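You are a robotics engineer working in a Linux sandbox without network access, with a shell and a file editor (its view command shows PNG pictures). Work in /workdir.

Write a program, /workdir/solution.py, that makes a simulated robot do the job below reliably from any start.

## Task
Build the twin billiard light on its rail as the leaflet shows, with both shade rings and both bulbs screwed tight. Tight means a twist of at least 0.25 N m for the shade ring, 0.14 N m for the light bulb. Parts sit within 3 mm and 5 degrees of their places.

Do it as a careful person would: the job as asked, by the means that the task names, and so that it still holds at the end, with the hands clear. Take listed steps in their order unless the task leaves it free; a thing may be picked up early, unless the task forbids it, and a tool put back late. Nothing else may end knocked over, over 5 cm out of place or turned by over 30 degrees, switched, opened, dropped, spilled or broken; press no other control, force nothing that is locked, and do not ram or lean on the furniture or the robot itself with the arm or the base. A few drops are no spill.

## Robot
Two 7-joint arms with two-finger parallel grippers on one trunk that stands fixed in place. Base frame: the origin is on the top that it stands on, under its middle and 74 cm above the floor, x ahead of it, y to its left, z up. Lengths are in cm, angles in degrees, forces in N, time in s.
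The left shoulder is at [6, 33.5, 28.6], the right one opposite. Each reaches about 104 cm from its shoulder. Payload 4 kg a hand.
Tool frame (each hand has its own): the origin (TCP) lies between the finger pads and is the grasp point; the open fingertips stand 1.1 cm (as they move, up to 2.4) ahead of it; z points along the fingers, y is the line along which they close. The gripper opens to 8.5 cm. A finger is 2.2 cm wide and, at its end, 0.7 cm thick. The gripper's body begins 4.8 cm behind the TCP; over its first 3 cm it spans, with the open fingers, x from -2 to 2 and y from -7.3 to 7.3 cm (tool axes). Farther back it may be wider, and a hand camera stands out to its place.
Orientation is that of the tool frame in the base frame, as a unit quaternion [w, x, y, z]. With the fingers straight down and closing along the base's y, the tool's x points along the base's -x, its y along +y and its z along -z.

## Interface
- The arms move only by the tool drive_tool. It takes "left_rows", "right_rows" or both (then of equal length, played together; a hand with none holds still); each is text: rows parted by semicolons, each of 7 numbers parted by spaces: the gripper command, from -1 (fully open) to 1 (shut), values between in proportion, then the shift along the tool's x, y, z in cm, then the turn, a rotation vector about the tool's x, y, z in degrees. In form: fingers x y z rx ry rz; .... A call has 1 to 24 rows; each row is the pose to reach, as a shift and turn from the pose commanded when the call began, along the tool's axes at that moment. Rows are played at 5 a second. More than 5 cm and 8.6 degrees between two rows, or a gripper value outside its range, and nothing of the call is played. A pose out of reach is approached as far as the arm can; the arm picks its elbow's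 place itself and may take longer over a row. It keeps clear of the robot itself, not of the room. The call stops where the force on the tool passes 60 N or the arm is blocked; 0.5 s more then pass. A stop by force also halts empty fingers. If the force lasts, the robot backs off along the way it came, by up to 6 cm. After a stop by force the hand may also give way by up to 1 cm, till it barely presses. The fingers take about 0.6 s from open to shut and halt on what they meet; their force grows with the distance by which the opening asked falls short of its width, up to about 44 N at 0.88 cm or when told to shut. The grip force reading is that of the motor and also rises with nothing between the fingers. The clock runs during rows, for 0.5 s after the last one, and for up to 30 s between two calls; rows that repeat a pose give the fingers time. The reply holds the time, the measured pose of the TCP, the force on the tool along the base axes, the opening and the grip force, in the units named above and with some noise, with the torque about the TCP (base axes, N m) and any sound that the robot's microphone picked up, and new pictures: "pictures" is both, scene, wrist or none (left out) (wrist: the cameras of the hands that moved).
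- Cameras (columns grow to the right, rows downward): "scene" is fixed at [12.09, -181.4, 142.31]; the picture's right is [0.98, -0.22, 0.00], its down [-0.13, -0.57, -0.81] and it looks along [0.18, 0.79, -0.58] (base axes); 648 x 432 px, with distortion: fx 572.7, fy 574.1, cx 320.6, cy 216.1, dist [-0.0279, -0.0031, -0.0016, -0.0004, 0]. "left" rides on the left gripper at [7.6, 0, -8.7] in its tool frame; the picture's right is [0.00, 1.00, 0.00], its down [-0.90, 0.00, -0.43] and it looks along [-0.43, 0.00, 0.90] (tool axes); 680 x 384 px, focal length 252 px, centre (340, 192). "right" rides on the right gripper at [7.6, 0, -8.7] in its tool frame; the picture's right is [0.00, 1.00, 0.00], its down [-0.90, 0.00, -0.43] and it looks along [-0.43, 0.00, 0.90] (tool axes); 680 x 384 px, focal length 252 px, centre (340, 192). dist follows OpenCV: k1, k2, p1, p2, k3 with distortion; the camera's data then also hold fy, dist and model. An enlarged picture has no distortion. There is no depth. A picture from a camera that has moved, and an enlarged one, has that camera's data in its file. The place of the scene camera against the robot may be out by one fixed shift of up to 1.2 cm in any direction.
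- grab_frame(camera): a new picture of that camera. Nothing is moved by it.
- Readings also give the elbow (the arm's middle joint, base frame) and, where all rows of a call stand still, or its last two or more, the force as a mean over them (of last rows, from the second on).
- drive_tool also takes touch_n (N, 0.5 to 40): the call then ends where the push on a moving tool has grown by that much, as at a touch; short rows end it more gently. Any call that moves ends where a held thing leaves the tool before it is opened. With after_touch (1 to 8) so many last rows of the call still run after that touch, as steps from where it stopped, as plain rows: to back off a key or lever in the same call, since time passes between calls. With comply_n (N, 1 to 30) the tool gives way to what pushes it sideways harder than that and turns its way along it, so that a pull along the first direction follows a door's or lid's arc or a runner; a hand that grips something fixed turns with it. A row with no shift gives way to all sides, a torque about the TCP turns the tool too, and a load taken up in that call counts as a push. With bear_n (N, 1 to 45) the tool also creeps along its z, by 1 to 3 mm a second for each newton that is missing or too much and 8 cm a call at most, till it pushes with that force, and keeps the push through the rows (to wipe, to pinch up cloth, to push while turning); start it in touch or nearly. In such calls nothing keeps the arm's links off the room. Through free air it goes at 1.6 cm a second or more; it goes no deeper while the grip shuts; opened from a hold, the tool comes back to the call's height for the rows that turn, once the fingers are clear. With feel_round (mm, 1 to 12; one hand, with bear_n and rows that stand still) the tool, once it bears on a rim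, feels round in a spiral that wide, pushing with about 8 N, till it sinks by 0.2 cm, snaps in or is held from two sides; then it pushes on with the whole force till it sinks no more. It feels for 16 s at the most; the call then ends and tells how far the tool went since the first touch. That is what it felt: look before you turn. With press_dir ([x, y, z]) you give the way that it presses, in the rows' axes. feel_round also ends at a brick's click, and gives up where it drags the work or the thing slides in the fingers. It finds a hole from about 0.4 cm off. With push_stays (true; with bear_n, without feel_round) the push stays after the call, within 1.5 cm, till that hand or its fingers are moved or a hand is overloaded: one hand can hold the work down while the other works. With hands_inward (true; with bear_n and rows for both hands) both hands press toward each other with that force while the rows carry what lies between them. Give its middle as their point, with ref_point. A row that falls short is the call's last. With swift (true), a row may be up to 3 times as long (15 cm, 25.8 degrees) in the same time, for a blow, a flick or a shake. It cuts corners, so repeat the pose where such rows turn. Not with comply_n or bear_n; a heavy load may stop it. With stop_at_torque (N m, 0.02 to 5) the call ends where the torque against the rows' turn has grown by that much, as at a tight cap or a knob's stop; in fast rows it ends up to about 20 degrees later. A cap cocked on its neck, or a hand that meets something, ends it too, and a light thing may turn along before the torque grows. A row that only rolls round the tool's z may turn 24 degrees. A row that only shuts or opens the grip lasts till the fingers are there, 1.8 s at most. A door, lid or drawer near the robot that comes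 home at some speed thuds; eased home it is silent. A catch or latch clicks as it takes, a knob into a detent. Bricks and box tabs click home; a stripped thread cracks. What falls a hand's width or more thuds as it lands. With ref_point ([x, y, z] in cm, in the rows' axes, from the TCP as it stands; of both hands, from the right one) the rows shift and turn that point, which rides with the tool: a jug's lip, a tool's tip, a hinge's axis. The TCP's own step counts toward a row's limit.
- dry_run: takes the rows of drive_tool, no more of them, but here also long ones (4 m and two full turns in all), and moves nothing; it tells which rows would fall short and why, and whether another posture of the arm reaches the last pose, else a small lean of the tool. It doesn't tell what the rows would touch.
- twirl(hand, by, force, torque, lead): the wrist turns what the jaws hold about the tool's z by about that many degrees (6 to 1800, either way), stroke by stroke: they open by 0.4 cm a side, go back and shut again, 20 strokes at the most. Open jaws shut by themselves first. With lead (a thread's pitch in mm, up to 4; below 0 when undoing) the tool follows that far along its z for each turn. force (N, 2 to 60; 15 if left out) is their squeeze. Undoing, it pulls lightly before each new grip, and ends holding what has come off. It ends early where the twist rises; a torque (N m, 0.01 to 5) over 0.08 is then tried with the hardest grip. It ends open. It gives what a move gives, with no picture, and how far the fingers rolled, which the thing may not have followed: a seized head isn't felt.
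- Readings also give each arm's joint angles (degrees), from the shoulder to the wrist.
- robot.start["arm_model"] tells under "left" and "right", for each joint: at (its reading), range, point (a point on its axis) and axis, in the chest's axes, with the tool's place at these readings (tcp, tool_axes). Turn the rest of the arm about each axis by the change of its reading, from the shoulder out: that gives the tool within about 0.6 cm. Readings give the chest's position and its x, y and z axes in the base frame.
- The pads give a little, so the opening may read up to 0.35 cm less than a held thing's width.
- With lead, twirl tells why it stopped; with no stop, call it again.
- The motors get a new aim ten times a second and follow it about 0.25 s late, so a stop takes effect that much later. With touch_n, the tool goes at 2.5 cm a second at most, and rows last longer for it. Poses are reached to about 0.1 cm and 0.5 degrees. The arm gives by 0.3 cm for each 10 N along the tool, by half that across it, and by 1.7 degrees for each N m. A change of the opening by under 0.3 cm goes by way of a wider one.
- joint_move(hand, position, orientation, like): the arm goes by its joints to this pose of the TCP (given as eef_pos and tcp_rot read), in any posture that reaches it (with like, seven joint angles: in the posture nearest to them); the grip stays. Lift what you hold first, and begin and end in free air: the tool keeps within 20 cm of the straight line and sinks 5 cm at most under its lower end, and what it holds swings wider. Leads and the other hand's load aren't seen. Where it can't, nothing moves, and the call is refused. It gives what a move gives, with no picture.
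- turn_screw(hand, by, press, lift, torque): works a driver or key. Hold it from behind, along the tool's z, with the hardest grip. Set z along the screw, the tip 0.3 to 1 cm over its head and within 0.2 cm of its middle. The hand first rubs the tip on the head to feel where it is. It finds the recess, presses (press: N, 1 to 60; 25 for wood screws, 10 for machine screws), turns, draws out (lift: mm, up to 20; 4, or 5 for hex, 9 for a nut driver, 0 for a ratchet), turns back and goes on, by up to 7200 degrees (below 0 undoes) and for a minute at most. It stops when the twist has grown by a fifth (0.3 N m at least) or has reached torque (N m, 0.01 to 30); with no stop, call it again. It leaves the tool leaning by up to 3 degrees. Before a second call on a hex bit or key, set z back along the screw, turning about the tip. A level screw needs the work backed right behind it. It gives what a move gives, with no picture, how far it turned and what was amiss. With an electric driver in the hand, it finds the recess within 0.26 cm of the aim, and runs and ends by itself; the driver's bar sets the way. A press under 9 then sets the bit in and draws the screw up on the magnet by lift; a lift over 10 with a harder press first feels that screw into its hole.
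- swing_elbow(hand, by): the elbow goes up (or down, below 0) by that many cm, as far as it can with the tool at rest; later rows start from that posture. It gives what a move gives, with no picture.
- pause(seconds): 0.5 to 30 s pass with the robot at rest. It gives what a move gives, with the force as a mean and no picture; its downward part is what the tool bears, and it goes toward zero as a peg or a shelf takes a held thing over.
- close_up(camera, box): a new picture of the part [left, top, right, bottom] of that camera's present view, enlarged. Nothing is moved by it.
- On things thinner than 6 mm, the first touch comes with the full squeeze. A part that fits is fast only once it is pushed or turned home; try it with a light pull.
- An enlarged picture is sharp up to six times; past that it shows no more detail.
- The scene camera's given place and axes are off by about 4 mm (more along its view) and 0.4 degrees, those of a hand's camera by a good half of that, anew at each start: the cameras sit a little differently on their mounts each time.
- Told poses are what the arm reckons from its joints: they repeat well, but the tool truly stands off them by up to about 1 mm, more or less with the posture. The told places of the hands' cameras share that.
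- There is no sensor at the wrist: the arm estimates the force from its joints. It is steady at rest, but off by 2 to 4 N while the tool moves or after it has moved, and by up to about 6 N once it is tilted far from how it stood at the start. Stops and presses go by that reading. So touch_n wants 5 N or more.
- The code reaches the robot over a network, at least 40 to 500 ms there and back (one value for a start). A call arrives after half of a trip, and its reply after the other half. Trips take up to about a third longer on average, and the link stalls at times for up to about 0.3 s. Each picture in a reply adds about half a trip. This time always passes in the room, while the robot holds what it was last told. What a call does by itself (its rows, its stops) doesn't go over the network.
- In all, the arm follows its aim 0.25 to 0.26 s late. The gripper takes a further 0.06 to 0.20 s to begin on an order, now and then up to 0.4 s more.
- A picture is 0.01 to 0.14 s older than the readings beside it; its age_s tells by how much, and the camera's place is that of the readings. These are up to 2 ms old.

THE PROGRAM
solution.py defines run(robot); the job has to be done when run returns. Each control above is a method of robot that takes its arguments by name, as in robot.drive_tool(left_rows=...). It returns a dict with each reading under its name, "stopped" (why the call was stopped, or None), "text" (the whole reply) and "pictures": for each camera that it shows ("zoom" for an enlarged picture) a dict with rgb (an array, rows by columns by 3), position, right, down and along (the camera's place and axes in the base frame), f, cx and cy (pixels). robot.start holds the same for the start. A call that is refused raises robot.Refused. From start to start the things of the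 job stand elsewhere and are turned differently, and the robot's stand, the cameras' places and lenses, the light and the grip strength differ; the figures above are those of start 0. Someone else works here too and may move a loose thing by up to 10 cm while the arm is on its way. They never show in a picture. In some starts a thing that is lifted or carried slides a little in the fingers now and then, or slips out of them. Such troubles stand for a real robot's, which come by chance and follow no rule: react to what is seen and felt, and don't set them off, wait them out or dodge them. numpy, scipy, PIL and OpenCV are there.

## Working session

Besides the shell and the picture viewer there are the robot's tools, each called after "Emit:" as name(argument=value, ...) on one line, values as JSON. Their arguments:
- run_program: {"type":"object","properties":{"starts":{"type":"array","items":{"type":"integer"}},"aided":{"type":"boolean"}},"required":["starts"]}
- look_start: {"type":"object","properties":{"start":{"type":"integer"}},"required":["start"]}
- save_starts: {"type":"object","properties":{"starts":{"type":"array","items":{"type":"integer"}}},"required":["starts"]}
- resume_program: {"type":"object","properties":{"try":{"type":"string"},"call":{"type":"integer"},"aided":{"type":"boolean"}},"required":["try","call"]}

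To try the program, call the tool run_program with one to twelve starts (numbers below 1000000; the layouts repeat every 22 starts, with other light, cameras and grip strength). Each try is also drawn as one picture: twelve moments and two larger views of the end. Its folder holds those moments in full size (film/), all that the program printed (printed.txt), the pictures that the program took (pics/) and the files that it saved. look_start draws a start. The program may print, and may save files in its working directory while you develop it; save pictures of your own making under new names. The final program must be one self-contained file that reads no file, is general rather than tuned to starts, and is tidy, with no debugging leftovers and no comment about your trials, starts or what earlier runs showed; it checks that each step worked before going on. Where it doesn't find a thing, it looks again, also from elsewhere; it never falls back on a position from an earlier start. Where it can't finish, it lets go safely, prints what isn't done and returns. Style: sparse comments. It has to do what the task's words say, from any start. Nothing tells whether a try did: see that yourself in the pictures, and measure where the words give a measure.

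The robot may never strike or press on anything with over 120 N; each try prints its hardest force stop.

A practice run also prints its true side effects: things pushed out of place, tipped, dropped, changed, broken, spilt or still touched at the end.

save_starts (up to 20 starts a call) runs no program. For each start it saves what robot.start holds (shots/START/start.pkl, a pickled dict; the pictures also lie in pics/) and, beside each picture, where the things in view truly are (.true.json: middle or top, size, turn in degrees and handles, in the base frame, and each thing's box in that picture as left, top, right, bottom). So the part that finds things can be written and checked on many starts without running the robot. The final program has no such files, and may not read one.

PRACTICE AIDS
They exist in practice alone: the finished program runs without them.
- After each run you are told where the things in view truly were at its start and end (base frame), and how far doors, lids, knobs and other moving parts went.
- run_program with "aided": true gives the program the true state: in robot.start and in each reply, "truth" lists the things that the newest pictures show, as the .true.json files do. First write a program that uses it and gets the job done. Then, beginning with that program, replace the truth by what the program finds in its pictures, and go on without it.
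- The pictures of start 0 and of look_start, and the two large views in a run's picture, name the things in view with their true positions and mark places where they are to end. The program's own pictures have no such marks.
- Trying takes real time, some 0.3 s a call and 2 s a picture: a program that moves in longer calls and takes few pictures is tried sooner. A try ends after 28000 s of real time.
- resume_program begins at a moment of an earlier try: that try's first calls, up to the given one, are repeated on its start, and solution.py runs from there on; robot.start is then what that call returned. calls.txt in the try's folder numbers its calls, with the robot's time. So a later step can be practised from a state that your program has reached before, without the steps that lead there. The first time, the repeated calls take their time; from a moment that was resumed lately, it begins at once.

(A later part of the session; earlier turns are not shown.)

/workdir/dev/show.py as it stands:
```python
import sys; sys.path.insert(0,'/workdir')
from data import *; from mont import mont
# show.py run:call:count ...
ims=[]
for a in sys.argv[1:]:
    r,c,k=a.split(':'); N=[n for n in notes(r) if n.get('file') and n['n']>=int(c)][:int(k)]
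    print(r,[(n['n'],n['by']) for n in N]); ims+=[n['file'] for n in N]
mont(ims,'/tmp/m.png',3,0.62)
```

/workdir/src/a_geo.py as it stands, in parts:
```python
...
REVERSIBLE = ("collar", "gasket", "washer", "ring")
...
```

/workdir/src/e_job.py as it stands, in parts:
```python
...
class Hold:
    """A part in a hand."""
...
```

```bash
cd /workdir; for s in 4 7 8 9; do echo == $s; W=150 ./ev 028_start$s '^(survey|calib|confirm|put|shade check)' | sed -n '/FIT.*bulb/,$p' | grep -v '^search' | head -48; done
```

```text
== 4
FIT 608 bulb 0
choose bulb right 0.1 [55.58 -10.78 8.15] yaw 30 z [0. 0. -1.] 4.5 False [24. 45. 0. 83. -0. 52. 6.]
held bulb [0.09 0.04 -0.04] 0.77 0.4 slid [0.08 0.04 -0.05] 0.77 0.4 -0.001 ERR [-0.07 -0.1 -0.08] tilt 0/0
FORCED SLIP bulb 2
TROUBLE the right arm stopped: the held thing left the tool
closer [53.46 -10.27 9.51] [-0. 0. 1.] 0.8 ERR [-0.04 -0.07 0.06] tilt 0/0
FIT 641 bulb 0
choose bulb right 0.3 [53.46 -10.27 10.01] yaw 5 z [0. -0. -1.] 4.5 False [26. 41. 0. 87. 0. 52. -21.]
held bulb [0.08 -0.01 0.05] 0.75 0.4 slid [0.08 -0.01 0.05] 0.75 0.4 -0.0 ERR [-0.1 -0.04 -0.07] tilt 0/0
FORCED SLIP bulb 6
TROUBLE the right arm stopped: the held thing left the tool
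closer [39.27 -9.07 12.07] [-0.67 -0.67 0.31] 0.7 ERR [-0.12 -0.06 -0.03] tilt 72/74
FIT 676 bulb 0
choose bulb right 16.2 [38.78 -8.65 14.12] yaw 72 z [0.19 -0.3 -0.93] 4.5 True [51. 30. 0. 105. 25. 55. 7.]
closer [35.75 -20.79 3.8 ] [-0.87 -0.46 0.15] 0.79 ERR [-0.21 -0.13 -0.04] tilt 81/80
FIT 707 bulb 0
choose bulb right 9.0 [35.6 -21.43 5.34] yaw 23 z [0.09 0.38 -0.92] 4.5 False [-1. 31. 0. 140. -79. 23. 104.]
held bulb [0.09 -0.02 -0.02] 0.8 80.2 slid [0.06 0.02 -0.03] 0.8 80.1 0.005 ERR [-0.25 -0.07 -0.23] tilt 80/80
socket [0.05 -0.05 -0. ] 0.97
held bulb [0.06 -0.06 -0.1 ] 0.68 0.5 slid [0.09 -0.08 -0.12] 0.67 0.5 -0.003 ERR [-0.22 0.07 0.12] tilt 0/0
held bulb [-0.2 0.12 0.11] 0.22 0.4 slid [0.32 -0.36 2.33] 0.38 0.4 0.058 ERR [-0.41 0.2 0.19] tilt 0/0
TROUBLE the bulb doesn't show in the fingers
closer [35.89 -20.66 3.79] [-0.87 -0.47 0.15] 0.79 ERR [-0.18 -0.09 -0.07] tilt 81/80
FIT 751 bulb 0
choose bulb right 8.2 [35.72 -20.75 4.5 ] yaw 28 z [0.23 0.12 -0.97] 4.5 False [20. 29. 0. 144. 16. -8. -8.]
held bulb [-0.03 0.02 -0.03] 0.77 80.7 slid [-0.02 0.01 -0.02] 0.77 80.8 0.001 ERR [-0.22 -0.14 -0.18] tilt 81/80
socket [-0.23 0.34 -0. ] 0.83
held bulb [-0.08 -0.03 -0.12] 0.73 0.1 slid [-0.07 -0.03 -0.12] 0.73 0.1 -0.002 ERR [-0.28 0.09 0.11] tilt 0/1
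TROUBLE the right arm stopped: it fell short
closer [35.06 -19.42 3.81] [-0.96 -0.23 0.15] 0.78 ERR [-0.15 -0.04 -0.03] tilt 81/80
FIT 795 bulb 0
choose bulb left 10.9 [34.56 -19.54 4.55] yaw -167 z [0.56 0.13 -0.82] 4.5 False [79. 57. 0. 77. 44. 56. 60.]
held bulb [-0.05 -0. -0.03] 0.84 80.1 slid [0.01 -0.03 1.62] 0.85 97.2 0.001 ERR [0. -0.08 0. ] tilt 80/80
socket [0.4 -0.54 -0. ] 0.45
socket [0.43 -0.54 -0. ] 0.45
socket [0.42 -0.55 -0. ] 0.45
TROUBLE the socket doesn't show
closer [34.94 -19.25 3.77] [-0.97 -0.21 0.15] 0.78 ERR [-0.17 -0.01 -0.08] tilt 81/80
FIT 847 bulb 0
choose bulb left 10.9 [34.44 -19.36 4.51] yaw -168 z [0.56 0.12 -0.82] 4.5 False [79. 56. 0. 79. 44. 55. 60.]
held bulb [0.02 -0.08 0. ] 0.83 80.2 slid [0.08 -0.04 1.52] 0.83 96.0 0.002 ERR [0.06 -0.07 -0.03] tilt 80/80
socket [0.38 -0.52 -0. ] 0.4
socket [0.46 -0.51 -0. ] 0.4
socket [0.45 -0.52 -0. ] 0.36
TROUBLE the socket doesn't show
closer [34.96 -19.34 3.79] [-0.97 -0.22 0.14] 0.77 ERR [-0.15 -0.08 -0.05] tilt 82/80
FIT 898 bulb 0
choose bulb left 11.1 [34.45 -19.45 4.52] yaw -167 z [0.56 0.13 -0.82] 4.5 False [79. 56. 0. 78. 44. 56. 60.]
== 7
FIT 588 bulb 0
choose bulb right 0.1 [55.64 -10.72 8.15] yaw 30 z [0. 0. -1.] 4.5 False [24. 45. 0. 83. -0. 52. 6.]
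held bulb [-0. -0.02 0.02] 0.76 0.4 slid [-0. -0.02 0.02] 0.76 0.4 -0.001 ERR [-0.12 -0.06 -0. ] tilt 0/0
FORCED SLIP bulb 10
TROUBLE the right arm stopped: the held thing left the tool
closer [34.89 -8.04 11.91] [-0.92 0.39 0.02] 0.73 ERR [-0.18 0.12 -0.03] tilt 89/88
FIT 621 bulb 0
choose bulb right 21.8 [35.44 -7.45 13.99] yaw -5 z [0.05 -0.31 -0.95] 4.5 True [51. 31. 0. 102. 16. 61. -67.]
closer [27.17 -15.33 3.77] [-0.61 -0.74 -0.29] 0.76 ERR [-0.11 -0.01 -0.06] tilt 107/105
FIT 652 bulb 0
choose bulb right 14.0 [27.17 -15.33 5.82] yaw 50 z [0. 0. -1.] 4.5 True [40. 25. 0. 137. -0. 18. 11.]
closer [27.23 -15.87 3.79] [-0.75 -0.65 0.16] 0.78 ERR [-0.14 0. -0.07] tilt 81/80
FIT 685 bulb 0
choose bulb left 10.4 [26.84 -16.2 4.53] yaw -139 z [0.43 0.38 -0.82] 4.5 False [83. 60. 0. 68. 30. 75. 42.]
TROUBLE the left arm stopped: it fell short
closer [27.24 -15.84 3.8 ] [-0.74 -0.65 0.17] 0.78 ERR [-0.13 0.03 -0.08] tilt 80/80
FIT 707 bulb 0
choose bulb left 10.4 [26.85 -16.18 4.53] yaw -139 z [0.43 0.38 -0.82] 4.5 False [83. 60. 0. 68. 29. 75. 42.]
TROUBLE the left arm stopped: it fell short
closer [27.25 -15.87 3.78] [-0.74 -0.65 0.16] 0.79 ERR [-0.13 -0. -0.09] tilt 81/80
FIT 729 bulb 0
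choose bulb left 10.4 [26.86 -16.21 4.52] yaw -139 z [0.43 0.38 -0.82] 4.5 False [83. 60. 0. 68. 29. 75. 42.]
TROUBLE the left arm stopped: it fell short
closer [27.26 -15.85 3.8 ] [-0.74 -0.65 0.18] 0.77 ERR [-0.12 0.02 -0.09] tilt 80/80
FIT 751 bulb 0
choose bulb left 10.3 [26.87 -16.2 4.54] yaw -139 z [0.43 0.38 -0.82] 4.5 False [83. 61. 0. 68. 29. 75. 42.]
TROUBLE the left arm stopped: it fell short
closer [27.26 -15.86 3.8 ] [-0.75 -0.64 0.17] 0.77 ERR [-0.11 -0. -0.09] tilt 80/80
FIT 773 bulb 0
choose bulb left 10.3 [26.87 -16.2 4.53] yaw -139 z [0.43 0.37 -0.82] 4.5 False [83. 60. 0. 68. 30. 75. 43.]
TROUBLE the left arm stopped: it fell short
closer [27.24 -15.87 3.84] [-0.74 -0.65 0.17] 0.77 ERR [-0.14 0. -0.04] tilt 80/80
FIT 802 bulb 0
choose bulb left 12.6 [26.84 -16.06 4.6 ] yaw 26 z [0.45 0.22 -0.87] 4.5 False [83. 54. 0. 81. 33. 61. -129.]
held bulb [0.02 -0.05 -0.03] 0.83 82.3 slid [0.02 -0.04 0.05] 0.84 83.3 0.002 ERR [-0.09 -0.08 -0.3 ] tilt 82/81
FORCED SLIP bulb 17
TROUBLE the left arm stopped: the held thing left the tool
closer [38.91 -9.06 11.94] [0.99 -0.12 0.1 ] 0.67 ERR [-0.02 0.03 -0.03] tilt 84/84
FIT 840 bulb 0
choose bulb right 18.0 [38.78 -8.29 14.07] yaw -25 z [-0.28 -0.2 -0.94] 4.5 True [37. 38. 0. 87. -0. 74. -61.]
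TROUBLE the right arm stopped: stopped in row 2 (right hand): the held thing left the tool; the commanded pose is now the measured one
closer [39.43 -8.93 11.95] [0.97 -0.07 0.21] 0.66 ERR [0.02 0.09 0. ] tilt 78/79
FIT 872 bulb 0
choose bulb right 17.1 [39.52 -8.29 13.99] yaw -32 z [0.05 -0.35 -0.93] 4.5 True [48. 35. 0. 96. 18. 65. -91.]
== 8
FIT 520 bulb 0
choose bulb right 0.1 [55.76 -10.9 8.15] yaw 30 z [0. 0. -1.] 4.5 False [24. 45. 0. 83. -0. 52. 6.]
held bulb [0.12 -0.06 -0.02] 0.76 0.0 slid [0.12 -0.06 -0.01] 0.76 0.0 0.0 ERR [-0.03 -0.09 0.03] tilt 0/0
FORCED SLIP bulb 11
TROUBLE the right arm stopped: the held thing left the tool
closer [33.54 -6.31 11.77] [-0.58 0.81 -0.05] 0.69 ERR [-0.11 0.05 -0.05] tilt 93/92
FIT 554 bulb 0
choose bulb right 25.7 [34.31 -6.09 13.85] yaw -37 z [-0.12 -0.29 -0.95] 4.5 True [48. 34. 0. 95. 7. 68. -90.]
TROUBLE the right arm stopped: it fell short
closer [33.53 -6.33 11.78] [-0.61 0.79 -0.04] 0.7 ERR [-0.07 0.07 0.04] tilt 92/90
FIT 588 bulb 0
choose bulb right 23.4 [34.3 -6.09 13.86] yaw -35 z [-0.11 -0.29 -0.95] 4.5 True [49. 34. 0. 96. 7. 67. -88.]
closer [27.76 -16.05 3.87] [-0.63 -0.76 0.17] 0.76 ERR [-0.1 -0.09 -0.01] tilt 80/80
FIT 621 bulb 0
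choose bulb left 10.7 [27.34 -16.34 4.61] yaw -145 z [0.47 0.33 -0.82] 4.5 False [83. 59. 0. 71. 32. 71. 45.]
TROUBLE the left arm stopped: it fell short
closer [27.76 -16.05 3.85] [-0.62 -0.76 0.17] 0.76 ERR [-0.11 -0.09 -0.03] tilt 80/80
FIT 651 bulb 0
choose bulb left 12.8 [27.61 -16.37 4.62] yaw -114 z [0.17 0.39 -0.91] 4.5 False [75. 61. 0. 61. 16. 79. 33.]
held bulb [-0.02 -0.06 -0.03] 0.81 85.4 slid [0.17 -0.19 0.41] 0.78 90.0 0.019 ERR [0.07 -0.02 0.16] tilt 85/80
FORCED SLIP bulb 19
TROUBLE the left arm stopped: the held thing left the tool
closer [35.81 1.49 14.28] [-0.2 0.46 0.87] 0.76 ERR [-0.06 0.03 0.05] tilt 30/31
FIT 690 bulb 0
choose bulb right 5.5 [36.02 1. 15.17] yaw 114 z [0.2 -0.46 -0.87] 4.5 False [64. 42. 0. 83. 23. 76. 40.]
held bulb [0.08 -0.11 -0.03] 0.58 16.7 slid [0.07 -0.09 -0.02] 0.58 16.7 -0.003 ERR [-0.11 -0.04 -0.17] tilt 17/30
socket [0.01 0.02 -0. ] 0.88
held bulb [-0.37 -0.69 -0.4 ] 0.55 0.5 slid [-0.36 -0.75 -0.46] 0.55 0.5 -0.001 ERR [-0.39 -0.62 -0.55] tilt 0/14
held bulb [0.45 0.75 0.5 ] 0.64 0.4 slid [0.46 0.77 0.51] 0.64 0.4 -0.002 ERR [0.11 0.17 -0.08] tilt 0/14
held bulb [-0.06 -0.06 -0.09] 0.58 0.1 slid [-0.42 -0.78 -0.56] 0.58 0.1 -0.005 ERR [-0. 0.11 -0.2 ] tilt 0/14
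held bulb [-0.02 -0.09 -0.04] 0.57 0.1 slid [-0.33 -0.71 -0.44] 0.59 0.1 0.001 ERR [-0.08 -0.02 -0.25] tilt 0/14
inspect bulb [0. -0.02 0.02] 0.88 askew [0.16 0.06 0.02] 2 0.86 0.012 ERR [0.02 -0.02 0.07] tilt 0/0
FIT 728 bulb 1
choose bulb left 0.6 [61.43 -5.23 8.24] yaw -30 z [0.08 -0.04 -1. ] 4.5 False [35. 58. 0. 55. 0. 63. -5.]
held bulb [0.07 0.03 0.04] 0.72 0.2 slid [0.08 0.03 0.05] 0.72 0.2 -0.0 ERR [-0.06 -0.02 0.06] tilt 0/0
FORCED SLIP bulb 11
TROUBLE the left arm stopped: the held thing left the tool
closer [57.72 17.26 12.04] [0.97 -0.02 0.25] 0.7 ERR [0.02 -0.01 0.04] tilt 76/76
FIT 765 bulb 1
choose bulb left 16.5 [57.75 16.62 14.09] yaw 26 z [0.08 0.35 -0.93] 4.5 True [29. 44. 0. 77. 22. 67. -67.]
closer [65.03 24.99 3.96] [0.61 0.77 0.19] 0.79 ERR [0.12 0.03 0.05] tilt 79/80
FIT 800 bulb 1
choose bulb left 6.8 [65.2 25.39 4.71] yaw 66 z [-0.2 -0.46 -0.87] 4.5 False [-6. 65. 0. 54. -26. 79. -51.]
held bulb [0.06 -0.05 -0.01] 0.86 85.5 slid [-0.95 1.05 -0.26] 0.78 82.9 0.005 ERR [0. -0.12 0.24] tilt 86/80
FORCED SLIP bulb 15
TROUBLE the left arm stopped: the held thing left the tool
closer [66.82 34.09 3.96] [0.98 -0.1 0.18] 0.74 ERR [0.1 -0.05 0.05] tilt 79/80
FIT 837 bulb 1
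== 9
FIT 435 bulb 0
choose bulb right 0.1 [55.77 -10.71 8.15] yaw 30 z [0. 0. -1.] 4.5 False [24. 45. 0. 83. -0. 52. 6.]
held bulb [-0.1 -0.01 0.01] 0.76 0.5 slid [-0.1 -0.01 0.01] 0.76 0.5 -0.002 ERR [-0.07 -0.01 -0.06] tilt 0/0
FORCED SLIP bulb 9
TROUBLE the right arm stopped: the held thing left the tool
closer [34.25 -7.55 11.88] [-0.86 0.49 0.09] 0.73 ERR [-0.02 0.03 0.03] tilt 85/83
FIT 467 bulb 0
choose bulb right 17.5 [34.86 -7.03 13.96] yaw -12 z [0.02 -0.31 -0.95] 4.5 True [51. 32. 0. 100. 13. 62. -72.]
closer [26.12 -14.39 3.84] [-0.59 -0.79 0.17] 0.78 ERR [-0.11 -0.08 -0.05] tilt 80/80
FIT 499 bulb 0
choose bulb left 10.6 [25.71 -14.71 4.58] yaw -142 z [0.45 0.36 -0.82] 4.5 False [84. 58. 0. 74. 31. 71. 41.]
TROUBLE the left arm stopped: it fell short
closer [26.12 -14.4 3.81] [-0.59 -0.79 0.17] 0.79 ERR [-0.11 -0.1 -0.07] tilt 80/80
FIT 529 bulb 0
choose bulb left 12.3 [25.96 -14.81 4.57] yaw -112 z [0.18 0.46 -0.87] 4.5 False [77. 62. 0. 60. 17. 83. 29.]
held bulb [-0.07 0.05 -0.04] 0.91 80.6 slid [-0.49 0.42 0.85] 0.91 89.7 0.003 ERR [0.05 0.04 0.08] tilt 81/80
FORCED SLIP bulb 5
TROUBLE the left arm stopped: the held thing left the tool
closer [21.64 -22.86 3.82] [0.26 0.95 0.18] 0.67 ERR [0.01 0.07 -0.08] tilt 79/80
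FIT 569 bulb 0
choose bulb right 5.8 [21.64 -22.22 4.46] yaw 90 z [-0. -0.71 -0.71] 4.5 False [64. 47. 0. 123. 22. 54. 5.]
held bulb [0.02 0.05 -0.05] 0.81 80.6 slid [0.02 0.18 -0.67] 0.81 74.0 -0.001 ERR [-0.04 -0.06 -0.01] tilt 81/80
socket [-0.03 0.03 -0. ] 0.96
held bulb [-0.03 -0.11 -0.06] 0.84 0.6 slid [-0.03 -0.1 -0.05] 0.85 0.6 -0.003 ERR [-0.06 -0.05 -0.12] tilt 1/0
held bulb [-0.01 0.06 0.05] 0.85 0.4 slid [0.01 0.05 -0.01] 0.84 0.4 0.001 ERR [-0.05 -0.03 -0.13] tilt 0/0
inspect bulb [-0.02 -0.03 -0.07] 0.86 askew [0.29 0.24 -0.04] 4 0.83 0.013 ERR [-0.02 -0.02 -0.02] tilt 0/0
FIT 603 bulb 1
choose bulb left 0.6 [61.43 -4.98 8.24] yaw -30 z [0.08 -0.04 -1. ] 4.5 False [34. 58. 0. 55. 0. 62. -5.]
held bulb [-0.02 -0.03 0.04] 0.73 0.3 slid [-0.02 -0.03 0.04] 0.73 0.3 -0.001 ERR [-0.07 0. 0.07] tilt 0/0
FORCED SLIP bulb 7
TROUBLE the left arm stopped: the held thing left the tool
closer [52.33 9.5 12.16] [-0.92 0.22 0.33] 0.7 ERR [-0.06 -0.07 0.1 ] tilt 70/72
FIT 639 bulb 1
choose bulb left 11.2 [51.87 9.84 13.83] yaw 23 z [0.41 -0.13 -0.9 ] 4.5 False [30. 26. 0. 115. 22. 14. -70.]
held bulb [-0.06 0.03 0.03] 0.78 72.4 slid [-0.03 0.12 0.05] 0.8 72.8 0.026 ERR [-0.09 -0.15 -0.16] tilt 72/71
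FORCED SLIP bulb 13
TROUBLE the left arm stopped: the held thing left the tool
closer [51.03 14.06 12.09] [-0.17 0.96 0.2 ] 0.71 ERR [0.01 -0.03 0.05] tilt 78/79
FIT 675 bulb 1
choose bulb left 14.9 [51.13 14.65 13.74] yaw -42 z [0.1 -0.49 -0.87] 4.5 False [4. 31. 0. 109. -47. 41. 77.]
held bulb [0.03 0.01 0. ] 0.71 79.4 slid [0.09 0.01 0.02] 0.7 80.1 0.005 ERR [-0.1 -0. -0.15] tilt 79/78
socket [-0.01 0.02 -0. ] 0.88
held bulb [-0.05 0.04 0.05] 0.75 0.5 slid [-0.05 0.04 0.05] 0.75 0.5 -0.0 ERR [-0.15 0.24 0.09] tilt 0/1
held bulb [0.01 -0.01 -0.01] 0.77 0.2 slid [0.01 -0.01 -0.01] 0.77 0.2 -0.0 ERR [-0.12 0.2 0.11] tilt 0/1
inspect bulb [0.04 -0.09 0.01] 0.87 askew [0.41 -0.23 0.06] 4 0.84 0.013 ERR [-0.04 -0.06 0.06] tilt 0/0
```

```bash
cd /workdir
for s in 0 2 3 5; do echo == $s; W=130 ./ev 028_start$s '^(survey|calib|confirm|put|shade check|held|socket|inspect|search|FIT [0-9]* [^w])' | sed -n '/FIT.*washer/,$p' | grep -v ring | head -42; done
```

```text
== 0
FIT 273 washer 0
choose washer right 2.1 [36.65 -30.13 5.65] yaw 15 z [0. 0. -1.] 5.8 False [5. 27. 0. 131. 0. 21. 10.]
FORCED SLIP washer 0
TROUBLE the right arm stopped: the held thing left the tool
closer [36.46 -30.08 4.24] [-0.01 -0.02 1. ] 0.93 ERR [0.06 0.02 -0.06] tilt 1/0
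FIT 305 washer 0
choose washer right 2.3 [36.46 -30.08 5.65] yaw 0 z [0. 0. -1.] 5.8 False [5. 27. 0. 132. 0. 21. -5.]
FORCED SLIP washer 10
TROUBLE the right arm stopped: the held thing left the tool
closer [34.98 -18.14 1.77] [0. -0. 1.] 0.95 ERR [0.08 0.06 -0.13] tilt 0/0
FIT 335 washer 0
choose washer right 8.7 [34.98 -18.08 3.99] yaw -90 z [0. 0.34 -0.94] 5.8 False [8. 33. 0. 135. -67. 22. -33.]
TROUBLE the right arm stopped: stopped in row 3 (right hand): the held thing left the tool; the commanded pose is now the measured
closer [36.04 -17.99 1.77] [0. -0. 1.] 0.95 ERR [0.04 0.01 -0.13] tilt 0/0
FIT 366 washer 0
choose washer right 9.0 [36.06 -18.04 4.01] yaw -75 z [-0.11 0.41 -0.91] 5.8 False [4. 37. 0. 128. -52. 32. -30.]
FIT 400 washer 1
choose washer left 5.4 [80.04 14.56 5.91] yaw -15 z [0.33 -0.09 -0.94] 5.8 False [14. 62. 0. 53. -1. 45. 2.]
FORCED SLIP washer 4
TROUBLE the left arm stopped: the held thing left the tool
closer [76.62 14.63 3.22] [-0.47 0.09 0.88] 0.93 ERR [0.02 0.03 0.02] tilt 29/29
FIT 435 washer 1
choose washer left 5.3 [76.21 14.93 4.82] yaw 18 z [0.24 -0.18 -0.95] 5.8 False [11. 60. 0. 59. -10. 46. -22.]
FORCED SLIP washer 9
TROUBLE the left arm stopped: the held thing left the tool
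closer [59.95 14.11 10.59] [-0.43 -0.09 0.9 ] 0.89 ERR [-0.05 0.01 -0.01] tilt 26/27
FIT 468 washer 1
choose washer left 14.7 [59.13 13.96 12.52] yaw 31 z [0.62 0.2 -0.76] 5.8 False [37. 37. 0. 110. 80. 33. -135.]
TROUBLE the fingers missed the washer
closer [58.56 16.58 10.53] [-0.33 -0.37 0.87] 0.82 ERR [0.06 0.08 -0.07] tilt 30/26
FIT 504 washer 1
choose washer left 15.9 [57.93 15.87 12.41] yaw 48 z [0.47 0.53 -0.71] 5.8 False [42. 45. 0. 94. 57. 57. -129.]
TROUBLE the fingers missed the washer
closer [58.93 16.18 10.57] [-0.36 -0.34 0.87] 0.83 ERR [0.03 -0.02 -0.03] tilt 29/27
FIT 540 washer 1
choose washer left 14.3 [57.68 15.01 11.77] yaw -137 z [0.36 0.34 -0.87] 5.8 False [35. 40. 0. 94. 41. 47. 73.]
TROUBLE the fingers missed the washer
closer [56.02 17.67 10.51] [-0.08 -0.46 0.88] 0.78 ERR [0.02 0.07 -0.09] tilt 28/27
FIT 575 washer 1
choose washer left 16.0 [55.84 16.78 12.34] yaw -82 z [0.06 0.61 -0.79] 5.8 False [36. 52. 0. 72. 32. 79. 36.]
choose washer left 9.6 [55.84 16.44 12.73] yaw -85 z [0.11 0.23 -0.97] 5.8 False [27. 39. 0. 86. 18. 56. 49.]
TROUBLE the fingers missed the washer
== 2
FIT 269 washer 0
choose washer right 2.2 [36.51 -29.69 5.65] yaw 15 z [0. 0. -1.] 5.8 False [6. 27. 0. 131. 0. 21. 9.]
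FORCED SLIP washer 2
TROUBLE the right arm stopped: the held thing left the tool
closer [36.09 -27.47 3.55] [-0.03 0.62 0.78] 0.87 ERR [-0.21 0.03 -0.05] tilt 39/37
FIT 301 washer 0
choose washer right 7.0 [36.05 -26.8 5.15] yaw -87 z [0. -0.06 -1. ] 5.8 False [15. 29. 0. 131. 10. 21. -111.]
TROUBLE the washer isn't where it was
closer [36.08 -27.45 3.58] [-0.05 0.6 0.8 ] 0.86 ERR [-0.22 0.05 -0.02] tilt 37/37
FIT 324 washer 0
choose washer right 7.4 [36.2 -26.68 5.09] yaw -57 z [-0.14 -0.35 -0.93] 5.8 False [26. 37. 0. 118. 21. 44. -102.]
FORCED SLIP washer 5
TROUBLE the right arm stopped: the held thing left the tool
closer [36.95 -20.67 1.84] [0.01 0. 1. ] 0.94 ERR [-0.15 0.03 -0.06] tilt 1/0
FIT 357 washer 0
choose washer right 5.6 [37.03 -20.81 3.82] yaw -60 z [-0.04 0.08 -1. ] 5.8 False [17. 33. 0. 127. -13. 22. -65.]
TROUBLE the fingers missed the washer
closer [38.29 -19.95 1.84] [-0. -0.01 1. ] 0.88 ERR [-0.11 0.05 -0.06] tilt 1/0
FIT 388 washer 0
choose washer right 6.6 [38.4 -20.06 3.82] yaw -45 z [-0.06 0.06 -1. ] 5.8 False [18. 34. 0. 123. -10. 26. -53.]
TROUBLE the fingers missed the washer
closer [39.26 -19.25 1.78] [0.02 -0.01 1. ] 0.85 ERR [-0.14 0.05 -0.12] tilt 1/0
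FIT 418 washer 0
choose washer right 7.7 [39.23 -19.14 3.95] yaw -75 z [-0.07 0.25 -0.97] 5.8 False [10. 35. 0. 123. -34. 27. -53.]
FIT 452 washer 1
choose washer left 5.7 [80.71 14.78 5.91] yaw -15 z [0.33 -0.09 -0.94] 5.8 False [13. 63. 0. 51. -1. 46. 2.]
FORCED SLIP washer 7
TROUBLE the left arm stopped: the held thing left the tool
closer [72.71 14.4 1.84] [-0.01 0.02 1. ] 0.94 ERR [0.01 -0. -0.06] tilt 1/0
FIT 485 washer 1
choose washer left 6.8 [72.57 14.48 3.82] yaw -30 z [0.08 -0.04 -1. ] 5.8 False [15. 64. 0. 50. -1. 61. 16.]
TROUBLE the fingers missed the washer
closer [73.77 15.83 1.85] [-0. -0.01 1. ] 0.94 ERR [-0.03 0.03 -0.05] tilt 1/0
FIT 518 washer 1
choose washer left 6.6 [73.81 15.8 3.89] yaw -30 z [0.15 -0.09 -0.98] 5.8 False [13. 61. 0. 56. -4. 53. 19.]
TROUBLE the fingers missed the washer
closer [73.1 14.01 1.88] [0.01 0. 1. ] 0.94 ERR [-0. 0.01 -0.02] tilt 1/0
FIT 548 washer 1
choose washer left 11.0 [73.13 13.9 3.95] yaw -75 z [0.07 -0.25 -0.97] 5.8 False [10. 64. 0. 52. -16. 59. 73.]
TROUBLE the fingers missed the washer
closer [72.94 13.81 1.89] [0.01 -0.01 1. ] 0.95 ERR [-0.06 0.01 -0.01] tilt 1/0
FIT 582 washer 1
== 3
FIT 282 washer 0
choose washer right 2.1 [36.09 -29.91 5.65] yaw 15 z [0. 0. -1.] 5.8 False [6. 27. 0. 132. -0. 21. 9.]
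FORCED SLIP washer 5
TROUBLE the right arm stopped: the held thing left the tool
closer [36.11 -23.71 1.82] [0. -0. 1.] 0.92 ERR [0.11 0.09 -0.08] tilt 0/0
FIT 313 washer 0
choose washer right 4.9 [36.11 -23.71 3.73] yaw 45 z [0. 0. -1.] 5.8 False [17. 31. 0. 131. -0. 18. 28.]
TROUBLE the fingers missed the washer
closer [36.5 -23.76 1.82] [0. 0. 1.] 0.91 ERR [0.1 0.04 -0.08] tilt 0/0
FIT 343 washer 0
choose washer right 6.3 [36.5 -23.76 3.73] yaw -45 z [0. 0. -1.] 5.8 False [17. 31. 0. 130. -0. 18. -62.]
FORCED SLIP washer 14
TROUBLE the right arm stopped: the held thing left the tool
closer [35.47 -8.49 10.62] [0.25 0.38 0.89] 0.86 ERR [0.07 0.01 0.02] tilt 27/27
FIT 369 washer 0
choose washer right 13.5 [35.97 -7.77 12.46] yaw 75 z [-0.29 -0.52 -0.8 ] 5.8 False [46. 49. 0. 78. 8. 89. 22.]
TROUBLE the fingers missed the washer
closer [38. -9.2 10.59] [-0.01 0.44 0.9 ] 0.88 ERR [-0. -0. -0.01] tilt 26/26
FIT 397 washer 0
choose washer right 13.1 [37.97 -7.57 11.88] yaw 91 z [0.01 -0.44 -0.9 ] 5.8 False [51. 40. 0. 92. 18. 69. 31.]
TROUBLE the fingers missed the washer
closer [34.99 -8.14 10.55] [0.27 0.37 0.89] 0.88 ERR [-0.01 0.06 -0.05] tilt 27/27
FIT 424 washer 0
choose washer right 14.6 [35.51 -7.41 12.39] yaw 35 z [-0.39 -0.46 -0.8 ] 5.8 False [44. 50. 0. 76. 4. 91. -7.]
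TROUBLE the fingers missed the washer
closer [36.35 -8.91 10.61] [0.18 0.41 0.9 ] 0.87 ERR [0.05 0.09 0.01] tilt 26/27
FIT 455 washer 0
choose washer right 15.9 [36.73 -7.99 12.5 ] yaw 81 z [-0.13 -0.08 -0.99] 5.8 False [38. 31. 0. 103. -1. 55. 43.]
TROUBLE the fingers missed the washer
closer [34.36 -7.51 10.56] [0.36 0.25 0.9 ] 0.88 ERR [0.06 0.09 -0.04] tilt 26/26
FIT 479 washer 0
choose washer right 13.6 [35.18 -6.89 12.39] yaw 50 z [-0.21 -0.06 -0.98] 5.8 False [38. 32. 0. 101. -5. 58. 14.]
TROUBLE the fingers missed the washer
closer [33.38 -5.23 10.69] [0.44 0.03 0.9 ] 0.86 ERR [0.08 0.07 0.09] tilt 26/27
FIT 509 washer 0
choose washer right 8.7 [34.38 -5.1 12.39] yaw 22 z [-0.51 -0.06 -0.86] 5.8 False [34. 44. 0. 86. -14. 79. -8.]
TROUBLE the fingers missed the washer
closer [33.61 -2.76 10.65] [0.41 -0.19 0.89] 0.86 ERR [0.01 0.04 0.05] tilt 27/27
FIT 538 washer 0
choose washer right 11.2 [34.42 -3.14 12.49] yaw -6 z [-0.56 0.2 -0.8 ] 5.8 False [27. 43. 0. 91. -27. 75. -22.]
TROUBLE the fingers missed the washer
closer [33.41 -5.54 10.65] [0.43 0.06 0.9 ] 0.88 ERR [0.11 0.06 0.05] tilt 25/27
== 5
FIT 279 washer 0
choose washer right 2.2 [36.54 -29.46 5.65] yaw 15 z [0. 0. -1.] 5.8 False [6. 27. 0. 131. -0. 21. 9.]
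FORCED SLIP washer 8
TROUBLE the right arm stopped: the held thing left the tool
closer [35.23 -19.91 1.79] [0. 0. 1.] 0.92 ERR [-0.07 -0.01 -0.11] tilt 0/0
FIT 312 washer 0
choose washer right 6.4 [35.31 -20.05 3.82] yaw -60 z [-0.04 0.08 -1. ] 5.8 False [19. 32. 0. 129. -14. 21. -66.]
TROUBLE the fingers missed the washer
closer [34.18 -20.56 1.7 ] [0. 0. 1.] 0.94 ERR [-0.02 0.04 -0.2 ] tilt 0/0
FIT 345 washer 0
choose washer right 6.2 [34.18 -20.72 3.82] yaw -90 z [0. 0.09 -1. ] 5.8 False [19. 30. 0. 134. -19. 15. -90.]
TROUBLE the fingers missed the washer
closer [31.97 -20.32 1.69] [0. 0. 1.] 0.96 ERR [-0.13 0.08 -0.21] tilt 0/0
FIT 377 washer 0
choose washer right 5.4 [31.97 -20.32 3.73] yaw -75 z [0. 0. -1.] 5.8 False [26. 30. 0. 135. -0. 15. -101.]
FORCED SLIP washer 19
TROUBLE the right arm stopped: the held thing left the tool
closer [35.17 -8.44 10.39] [0.27 0.35 0.9 ] 0.85 ERR [-0.13 0.06 -0.21] tilt 26/26
FIT 412 washer 0
choose washer right 17.1 [35.7 -7.77 12.25] yaw 70 z [-0.32 -0.49 -0.81] 5.8 False [45. 48. 0. 79. 7. 88. 20.]
TROUBLE the fingers missed the washer
closer [38.02 -9.23 10.39] [-0.07 0.46 0.89] 0.84 ERR [-0.08 -0.03 -0.21] tilt 28/26
FIT 443 washer 0
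choose washer right 16.9 [37.87 -8.21 12.26] yaw 85 z [0.11 -0.13 -0.99] 5.8 False [45. 27. 0. 110. 14. 44. 30.]
TROUBLE the fingers missed the washer
closer [40.26 -8.49 10.49] [-0.23 0.39 0.89] 0.71 ERR [-0.04 0.01 -0.11] tilt 27/26
FIT 477 washer 0
choose washer right 15.8 [39.41 -7.06 11.75] yaw 121 z [0.23 -0.39 -0.89] 5.8 False [55. 36. 0. 101. 29. 58. 46.]
TROUBLE the fingers missed the washer
closer [39.88 -7.58 11.44] [-0.8 -0.6 -0. ] 0.28 TRUE [40. -8.1 12.4] tilt 90
closer [39.88 -7.91 11.69] [-0.79 -0.62 -0.01] 0.31 ERR [-0.12 0.19 -0.71] tilt 90/90
closer [39.94 -7.77 11.38] [0.8 0.6 -0.01] 0.33 TRUE [40. -8.1 12.4] tilt 90
closer [39.71 -7.89 11.54] [-0.79 -0.61 -0.01] 0.32 ERR [-0.29 0.21 -0.86] tilt 90/90
closer [80.91 14.48 4.41] [-0.29 -0.11 0.95] 0.82 ERR [-0.09 -0.02 0.11] tilt 18/0
closer [80.82 14.44 4.73] [0.49 0.19 -0.85] 0.64 ERR [-0.18 -0.06 0.43] tilt 148/0
closer [81.04 14.49 4.09] [-0.25 0.08 0.97] 0.84 ERR [0.04 -0.01 -0.21] tilt 15/0
closer [39.68 -7.89 11.75] [-0.8 -0.6 -0.02] 0.33 ERR [-0.32 0.21 -0.65] tilt 91/90
closer [39.95 -7.77 11.54] [0.8 0.6 -0.01] 0.33 ERR [-0.05 0.33 -0.86] tilt 90/90
closer [39.58 -7.95 11.65] [0.79 0.62 0.01] 0.31 ERR [-0.42 0.15 -0.75] tilt 89/90
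closer [39.86 -7.64 11.82] [-0.8 -0.6 -0. ] 0.31 ERR [-0.14 0.46 -0.58] tilt 90/90
closer [80.89 14.49 4.55] [-0.31 -0.09 0.94] 0.79 ERR [-0.11 -0.01 0.25] tilt 19/0
closer [80.69 14.47 5.05] [0.6 0.14 -0.79] 0.6 ERR [-0.31 -0.03 0.75] tilt 142/0
```

```bash
cd /workdir; for n in 369 397 479; do W=210 ./lg 028_start3 "FIT $n" 0 18 | grep -v '^search'; echo; done
```

```text
FIT 369 washer 0
choose washer right 13.5 [35.97 -7.77 12.46] yaw 75 z [-0.29 -0.52 -0.8 ] 5.8 False [46. 49. 0. 78. 8. 89. 22.]
 370 t605 r [36.79 -6.13 16.88] q [41 49 -12 71 14 98 17] F [0 -2 1] g 6.88 0.1 
confirm washer [0.02 0.01 0.02] 0.82 1.0 ERR [0.09 0.01 0.04] tilt 27/27
 372 t607 r [36.88 -6.23 14.93] q [41 50 -12 72 14 96 17] F [-1 -2 2] g 6.88 0.0 
confirm washer [-0. 0.01 -0.02] 0.88 1.0 ERR [0.09 0.02 0.01] tilt 28/27
 374 t610 r [36.04 -7.68 12.42] q [40 50 -12 78 15 90 16] F [0 0 2] g 6.88 0.0 ('shade', (37.8, -4.5, 12.1), 2) ('washer', (35.4, -8.5, 10.9), 29)
confirm washer [0.01 0.03 0.25] 0.86 1.0 ERR [0.1 0.05 -0.03] tilt 30/29
 376 t611 r [36.01 -7.73 12.69] q [40 50 -12 78 15 90 16] F [0 -2 0] g 6.88 0.1 ('shade', (37.8, -4.5, 12.0), 0)
 377 t613 r [35.97 -7.8 12.73] q [40 50 -12 78 15 90 16] F [0 -2 1] g 0.0 29.3 ('gasket', (37.9, -4.6, 8.8), 0) ('washer', (37.3, -9.2, 10.7), 28)
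 378 t614 r [35.97 -7.76 12.75] q [40 50 -12 78 15 90 16] F [0 -2 1] g 6.91 0.1 ('shade', (37.9, -4.7, 12.0), 0) ('washer', (38.0, -9.3, 10.7), 27)
 379 t615 r [36.88 -6.16 15.06] q [41 50 -12 72 15 96 17] F [0 -3 -1] g 6.91 0.1 ('washer', (38.0, -9.2, 10.6), 26)
TROUBLE the fingers missed the washer
 380 t617 r [36.89 -6.14 18.06] q [41 48 -12 70 14 100 18] F [-1 -2 -2] g 6.91 0.1 
 381 t623 r [32.02 -4.22 24.51] q [62 16 8 100 8 67 -107] F [0 -1 -1] g 0.77 0.1 
 383 t628 r [33.59 0.74 22.87] q [53 42 -16 69 22 100 19] F [-1 -2 0] g 0.77 0.2 
 384 t630 r [33.67 1.29 22.67] q [56 43 -17 70 28 100 26] F [0 -3 1] g 0.77 0.0 
 386 t635 r [44.71 -11.85 22.67] q [17 42 4 70 -21 98 -31] F [-2 1 1] g 0.77 0.1 
 388 t638 r [39.34 -5.19 24.64] q [36 35 -7 73 3 92 -2] F [0 -3 0] g 0.77 0.1 

FIT 397 washer 0
choose washer right 13.1 [37.97 -7.57 11.88] yaw 91 z [0.01 -0.44 -0.9 ] 5.8 False [51. 40. 0. 92. 18. 69. 31.]
 398 t673 r [38.21 -6.68 17.06] q [46 38 -7 85 19 80 26] F [-1 -3 1] g 6.91 0.1 
 399 t674 r [37.95 -6.23 16.61] q [46 38 -8 87 20 78 29] F [0 -1 1] g 6.91 0.0 
confirm washer [0.01 0.02 0.02] 0.86 1.0 ERR [0.01 0.02 0. ] tilt 27/26
 401 t676 r [38. -6.22 14.59] q [47 39 -8 88 21 76 27] F [0 -2 2] g 6.91 0.0 
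confirm washer [-0.01 -0.02 0.02] 0.82 1.0 ERR [0. 0.01 0.02] tilt 27/26
 403 t678 r [37.98 -7.63 12. ] q [46 40 -8 92 22 71 26] F [0 -2 1] g 6.91 0.3 
confirm washer [0. 0. -0.] 0.88 1.0 ERR [0.01 0.01 0.01] tilt 27/26
 405 t680 r [37.96 -7.51 11.89] q [46 40 -8 92 22 70 26] F [-1 -1 2] g 6.91 0.1 
 406 t681 r [37.97 -7.5 11.9 ] q [46 40 -8 92 22 71 27] F [0 -2 1] g 6.91 0.2 
 407 t682 r [37.98 -7.61 11.84] q [46 40 -8 92 22 71 26] F [0 -1 -1] g 6.91 0.1 
 408 t684 r [37.98 -7.6 12. ] q [46 40 -8 92 22 71 26] F [0 0 4] g 0.0 25.8 ('gasket', (37.9, -4.6, 8.8), 1) ('shade', (37.9, -4.7, 12.0), 1) ('washer', (36.4, -10.0, 11.3), 44)
 409 t685 r [38.01 -7.62 11.87] q [46 40 -8 92 22 70 26] F [0 -1 1] g 6.91 0.1 ('washer', (33.9, -9.5, 11.5), 51)
 410 t686 r [37.96 -6.18 14.65] q [47 39 -8 88 21 76 27] F [0 -3 -1] g 6.91 0.1 ('washer', (35.0, -8.2, 10.6), 27)
TROUBLE the fingers missed the washer
 411 t688 r [38. -6.22 17.68] q [46 37 -9 86 20 80 29] F [0 -2 -1] g 6.91 0.1 
 412 t694 r [43.77 -16.62 22.45] q [15 33 18 88 -33 88 -35] F [-3 1 1] g 0.8 0.0 
 413 t695 r [43.91 -16.97 22.65] q [14 32 19 91 -36 86 -37] F [-2 1 1] g 0.8 0.0 

FIT 479 washer 0
choose washer right 13.6 [35.18 -6.89 12.39] yaw 50 z [-0.21 -0.06 -0.98] 5.8 False [38. 32. 0. 101. -5. 58. 14.]
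 480 t844 r [35.8 -6.65 17.32] q [44 29 9 97 -9 67 18] F [-1 -1 2] g 6.91 0.0 
confirm washer [0.02 0.01 -0.01] 0.9 1.0 ERR [0.08 0.1 -0.05] tilt 32/26
 482 t846 r [35.9 -6.75 15.31] q [44 30 9 98 -10 64 19] F [-1 0 1] g 6.91 0.1 
confirm washer [-0.05 -0.03 -0. ] 0.86 1.0 ERR [0.03 0.07 -0.06] tilt 36/26
 484 t848 r [35.13 -6.88 12.32] q [44 32 8 101 -10 59 19] F [0 0 2] g 6.91 0.0 
confirm washer [0.02 -0.03 -0.02] 0.8 1.0 ERR [0.06 0.04 -0.08] tilt 32/26
 486 t849 r [35.25 -6.96 12.44] q [44 32 8 101 -10 59 19] F [-1 0 0] g 6.91 0.1 
 487 t850 r [35.15 -7.01 12.34] q [44 32 8 102 -10 59 19] F [-1 0 1] g 6.91 0.1 
 488 t851 r [35.18 -6.86 12.35] q [44 32 8 101 -10 59 19] F [-1 -1 -1] g 6.91 0.1 
 489 t853 r [35.2 -6.87 12.38] q [44 32 8 101 -10 59 19] F [-1 1 3] g 0.0 25.7 ('collar', (37.8, -4.7, 6.6), 0) ('gasket', (37.8, -4.6, 8.8), 1) ('shade', (37.7, -4.7, 12.1), 2)
 490 t854 r [35.18 -6.86 12.34] q [44 32 8 101 -10 59 19] F [0 0 0] g 6.91 0.0 ('gasket', (37.8, -4.6, 8.8), 0) ('washer', (33.0, -5.4, 10.8), 30)
 491 t856 r [35.81 -6.79 15.3 ] q [44 30 8 98 -9 64 18] F [-1 0 -1] g 6.91 0.1 ('washer', (33.3, -5.3, 10.6), 27)
TROUBLE the fingers missed the washer
 492 t857 r [35.79 -6.8 18.29] q [44 28 8 96 -8 69 17] F [0 0 -1] g 6.91 0.1 
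 493 t862 r [30.73 -3.48 24.47] q [79 17 28 102 2 66 -101] F [0 0 0] g 0.88 0.0 
 495 t868 r [32.1 1.63 22.86] q [64 41 2 70 13 98 27] F [-1 -2 1] g 0.88 0.1 
 496 t869 r [32.19 2.01 22.58] q [67 42 0 71 20 96 33] F [0 -3 1] g 0.88 0.0 
```

```bash
cd /workdir; python dev/show.py 028_start3:369:3 028_start3:397:3 028_start3:479:3
```

```text
028_start3 [(369, 'look_round'), (371, 'confirm'), (373, 'confirm')]
028_start3 [(397, 'look_round'), (400, 'confirm'), (402, 'confirm')]
028_start3 [(479, 'look_round'), (481, 'confirm'), (483, 'confirm')]
```

View /tmp/m.png

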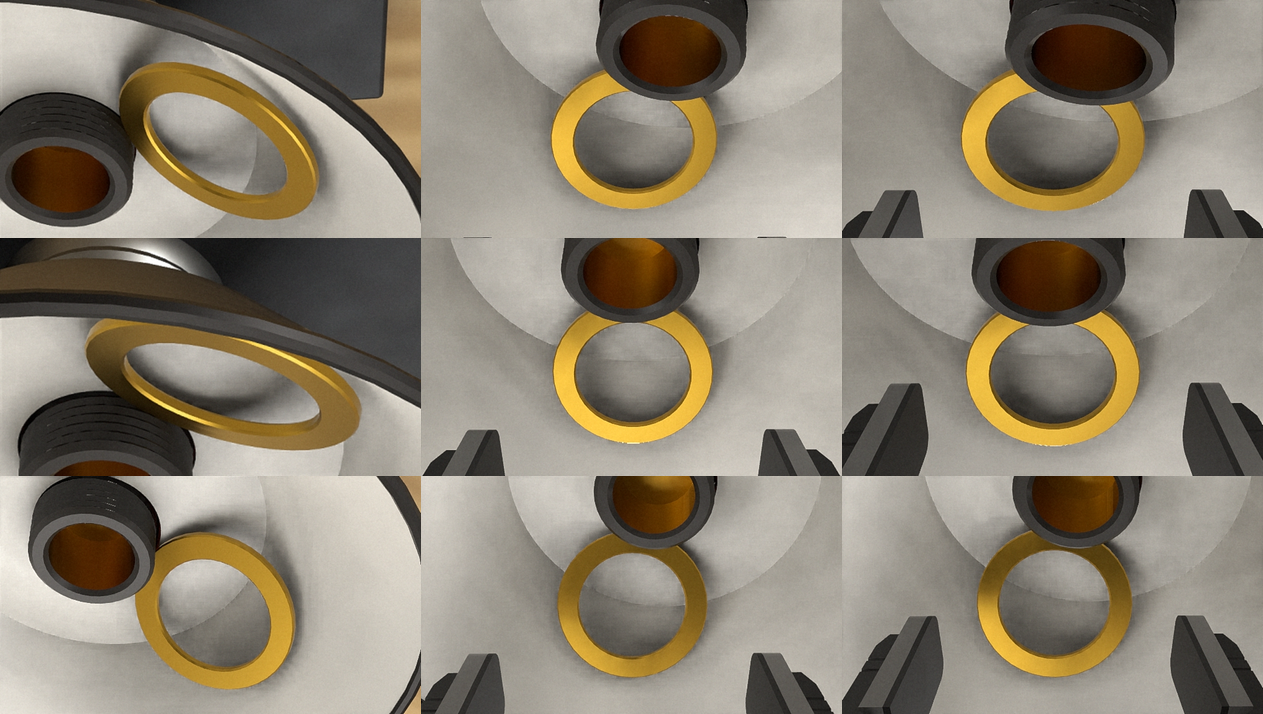

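```bash
cd /workdir; for a in 2:357 2:418 3:313 3:343 5:345 5:377 0:335 2:548; do W=150 ./lg 028_start${a%:*} "FIT ${a#*:}" 0 17 | grep -v '^search\|^FIT\|^confirm' | sed 's/q \[[^]]*\]//' | awk '/^choose/{print;next} {a[NR]=$0} / g (0\.0|5\.[0-9]+) [2-4][0-9]\./{for(i=NR-4;i<=NR;i++)print a[i]; exit}'; echo; done
```

```text
choose washer right 5.6 [37.03 -20.81 3.82] yaw -60 z [-0.04 0.08 -1. ] 5.8 False [17. 33. 0. 127. -13. 22. -65.]
 365 t588 r [36.99 -20.8 3.81]  F [0 0 1] g 6.88 0.1 
 366 t589 r [37.1 -20.82 3.75]  F [0 0 0] g 6.88 0.1 
 367 t591 r [37.12 -20.81 3.45]  F [-1 0 0] g 6.88 0.3 STOP row 7 (right hand): the force on the tool changed by as much as 
 368 t592 r [37. -20.79 3.63]  F [-1 1 0] g 6.88 0.2 
 369 t594 r [37.19 -20.7 4.42]  F [-2 0 17] g 0.0 34.9 ('washer', (39.1, -19.6, 1.9), 0)

choose washer right 7.7 [39.23 -19.14 3.95] yaw -75 z [-0.07 0.25 -0.97] 5.8 False [10. 35. 0. 123. -34. 27. -53.]
 426 t712 r [39.26 -19.18 3.95]  F [0 0 1] g 6.97 0.2 
 427 t713 r [39.27 -19.18 3.95]  F [0 0 1] g 6.97 0.0 
 428 t716 r [39.35 -19.26 3.55]  F [0 -1 1] g 6.97 0.3 STOP row 9 (right hand): the force on the tool changed by as much as 
 429 t716 r [39.24 -19.14 3.75]  F [0 -1 0] g 6.97 0.1 
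 430 t718 r [39.23 -19.17 3.9 ]  F [0 0 3] g 5.74 44.1 ('washer', (39.3, -19.4, 1.9), 0)

choose washer right 4.9 [36.11 -23.71 3.73] yaw 45 z [0. 0. -1.] 5.8 False [17. 31. 0. 131. -0. 18. 28.]
 321 t490 r [36.16 -23.78 3.82]  F [-2 -4 12] g 7.01 3.9 
 322 t491 r [36.19 -23.81 3.78]  F [-1 -5 14] g 7.04 5.2 
 323 t493 r [36.26 -23.97 3.79]  F [-1 -1 5] g 6.96 0.9 STOP row 6 (right hand): the force on the tool changed by as much as 
 324 t494 r [36.19 -23.71 3.92]  F [0 -2 1] g 6.91 0.7 
 325 t495 r [36.27 -23.7 4.1 ]  F [1 -2 7] g 0.0 25.9 ('washer', (36.1, -23.6, 1.9), 0)

choose washer right 6.3 [36.5 -23.76 3.73] yaw -45 z [0. 0. -1.] 5.8 False [17. 31. 0. 130. -0. 18. -62.]
 348 t554 r [36.52 -23.77 3.71]  F [0 0 2] g 6.91 0.0 
 350 t556 r [36.56 -23.82 3.74]  F [-1 0 1] g 6.96 0.1 
 351 t558 r [36.61 -23.8 3.34]  F [0 0 1] g 6.96 0.5 STOP row 8 (right hand): the force on the tool changed by as much as wa
 352 t559 r [36.46 -23.81 3.64]  F [-1 0 0] g 6.96 0.1 
 353 t560 r [36.48 -23.81 3.7 ]  F [-1 0 3] g 5.68 36.3 ('washer', (36.5, -23.8, 1.9), 0)

choose washer right 6.2 [34.18 -20.72 3.82] yaw -90 z [0. 0.09 -1. ] 5.8 False [19. 30. 0. 134. -19. 15. -90.]
 353 t576 r [34.28 -20.66 3.68]  F [1 0 1] g 6.92 0.0 
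 354 t577 r [34.26 -20.69 3.72]  F [0 0 1] g 6.92 0.1 
 355 t579 r [34.27 -20.65 3.46]  F [0 -1 1] g 6.92 0.2 STOP row 7 (right hand): the force on the tool changed by as much as
 356 t580 r [34.42 -20.73 3.71]  F [-1 0 0] g 6.92 0.2 
 357 t582 r [34.83 -20.66 4.45]  F [2 0 19] g 0.0 22.1 ('washer', (32.8, -20.4, 1.9), 0)

choose washer right 5.4 [31.97 -20.32 3.73] yaw -75 z [0. 0. -1.] 5.8 False [26. 30. 0. 135. -0. 15. -101.]
 385 t647 r [32.21 -20.32 3.65]  F [-1 0 1] g 6.92 0.1 
 386 t648 r [32.07 -20.38 3.74]  F [0 0 0] g 6.92 0.0 
 387 t650 r [32.17 -20.34 3.38]  F [0 0 1] g 6.92 0.3 STOP row 7 (right hand): the force on the tool changed by as much as 
 388 t652 r [32.09 -20.3 3.6 ]  F [0 0 -1] g 6.92 0.1 
 389 t653 r [32.1 -20.29 3.71]  F [0 -1 3] g 5.74 31.4 ('washer', (32.0, -20.4, 1.9), 0)

choose washer right 8.7 [34.98 -18.08 3.99] yaw -90 z [0. 0.34 -0.94] 5.8 False [8. 33. 0. 135. -67. 22. -33.]
 343 t630 r [35.03 -18.22 3.99]  F [0 -2 -1] g 6.9 0.1 
 344 t631 r [35.03 -18.22 3.98]  F [-2 -1 0] g 6.9 0.0 
 345 t634 r [34.97 -18.21 3.65]  F [-1 -2 -1] g 6.9 0.2 STOP row 8 (right hand): the force on the tool changed by as much 
 346 t635 r [35.01 -18.13 3.86]  F [-2 -1 -1] g 6.9 0.0 
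 347 t636 r [35.14 -18.14 4.05]  F [-2 -1 4] g 5.69 43.2 ('washer', (35.1, -18.2, 1.9), 0)

choose washer left 11.0 [73.13 13.9 3.95] yaw -75 z [0.07 -0.25 -0.97] 5.8 False [10. 64. 0. 52. -16. 59. 73.]
 556 t952 l [73.16 13.99 3.96]  F [-2 2 0] g 6.97 0.0 
 557 t954 l [73.12 13.89 3.95]  F [-1 0 -1] g 6.97 0.1 
 558 t956 l [73.27 13.91 3.84]  F [1 2 2] g 5.95 0.1 STOP row 11 (left hand): the force on the tool changed by as much as was a
 559 t957 l [73.05 13.96 3.81]  F [-1 0 -2] g 6.97 0.0 
 560 t959 l [73.15 13.76 4.53]  F [-2 0 8] g 0.0 36.2 ('washer', (74.9, 14.2, 1.9), 0)
```

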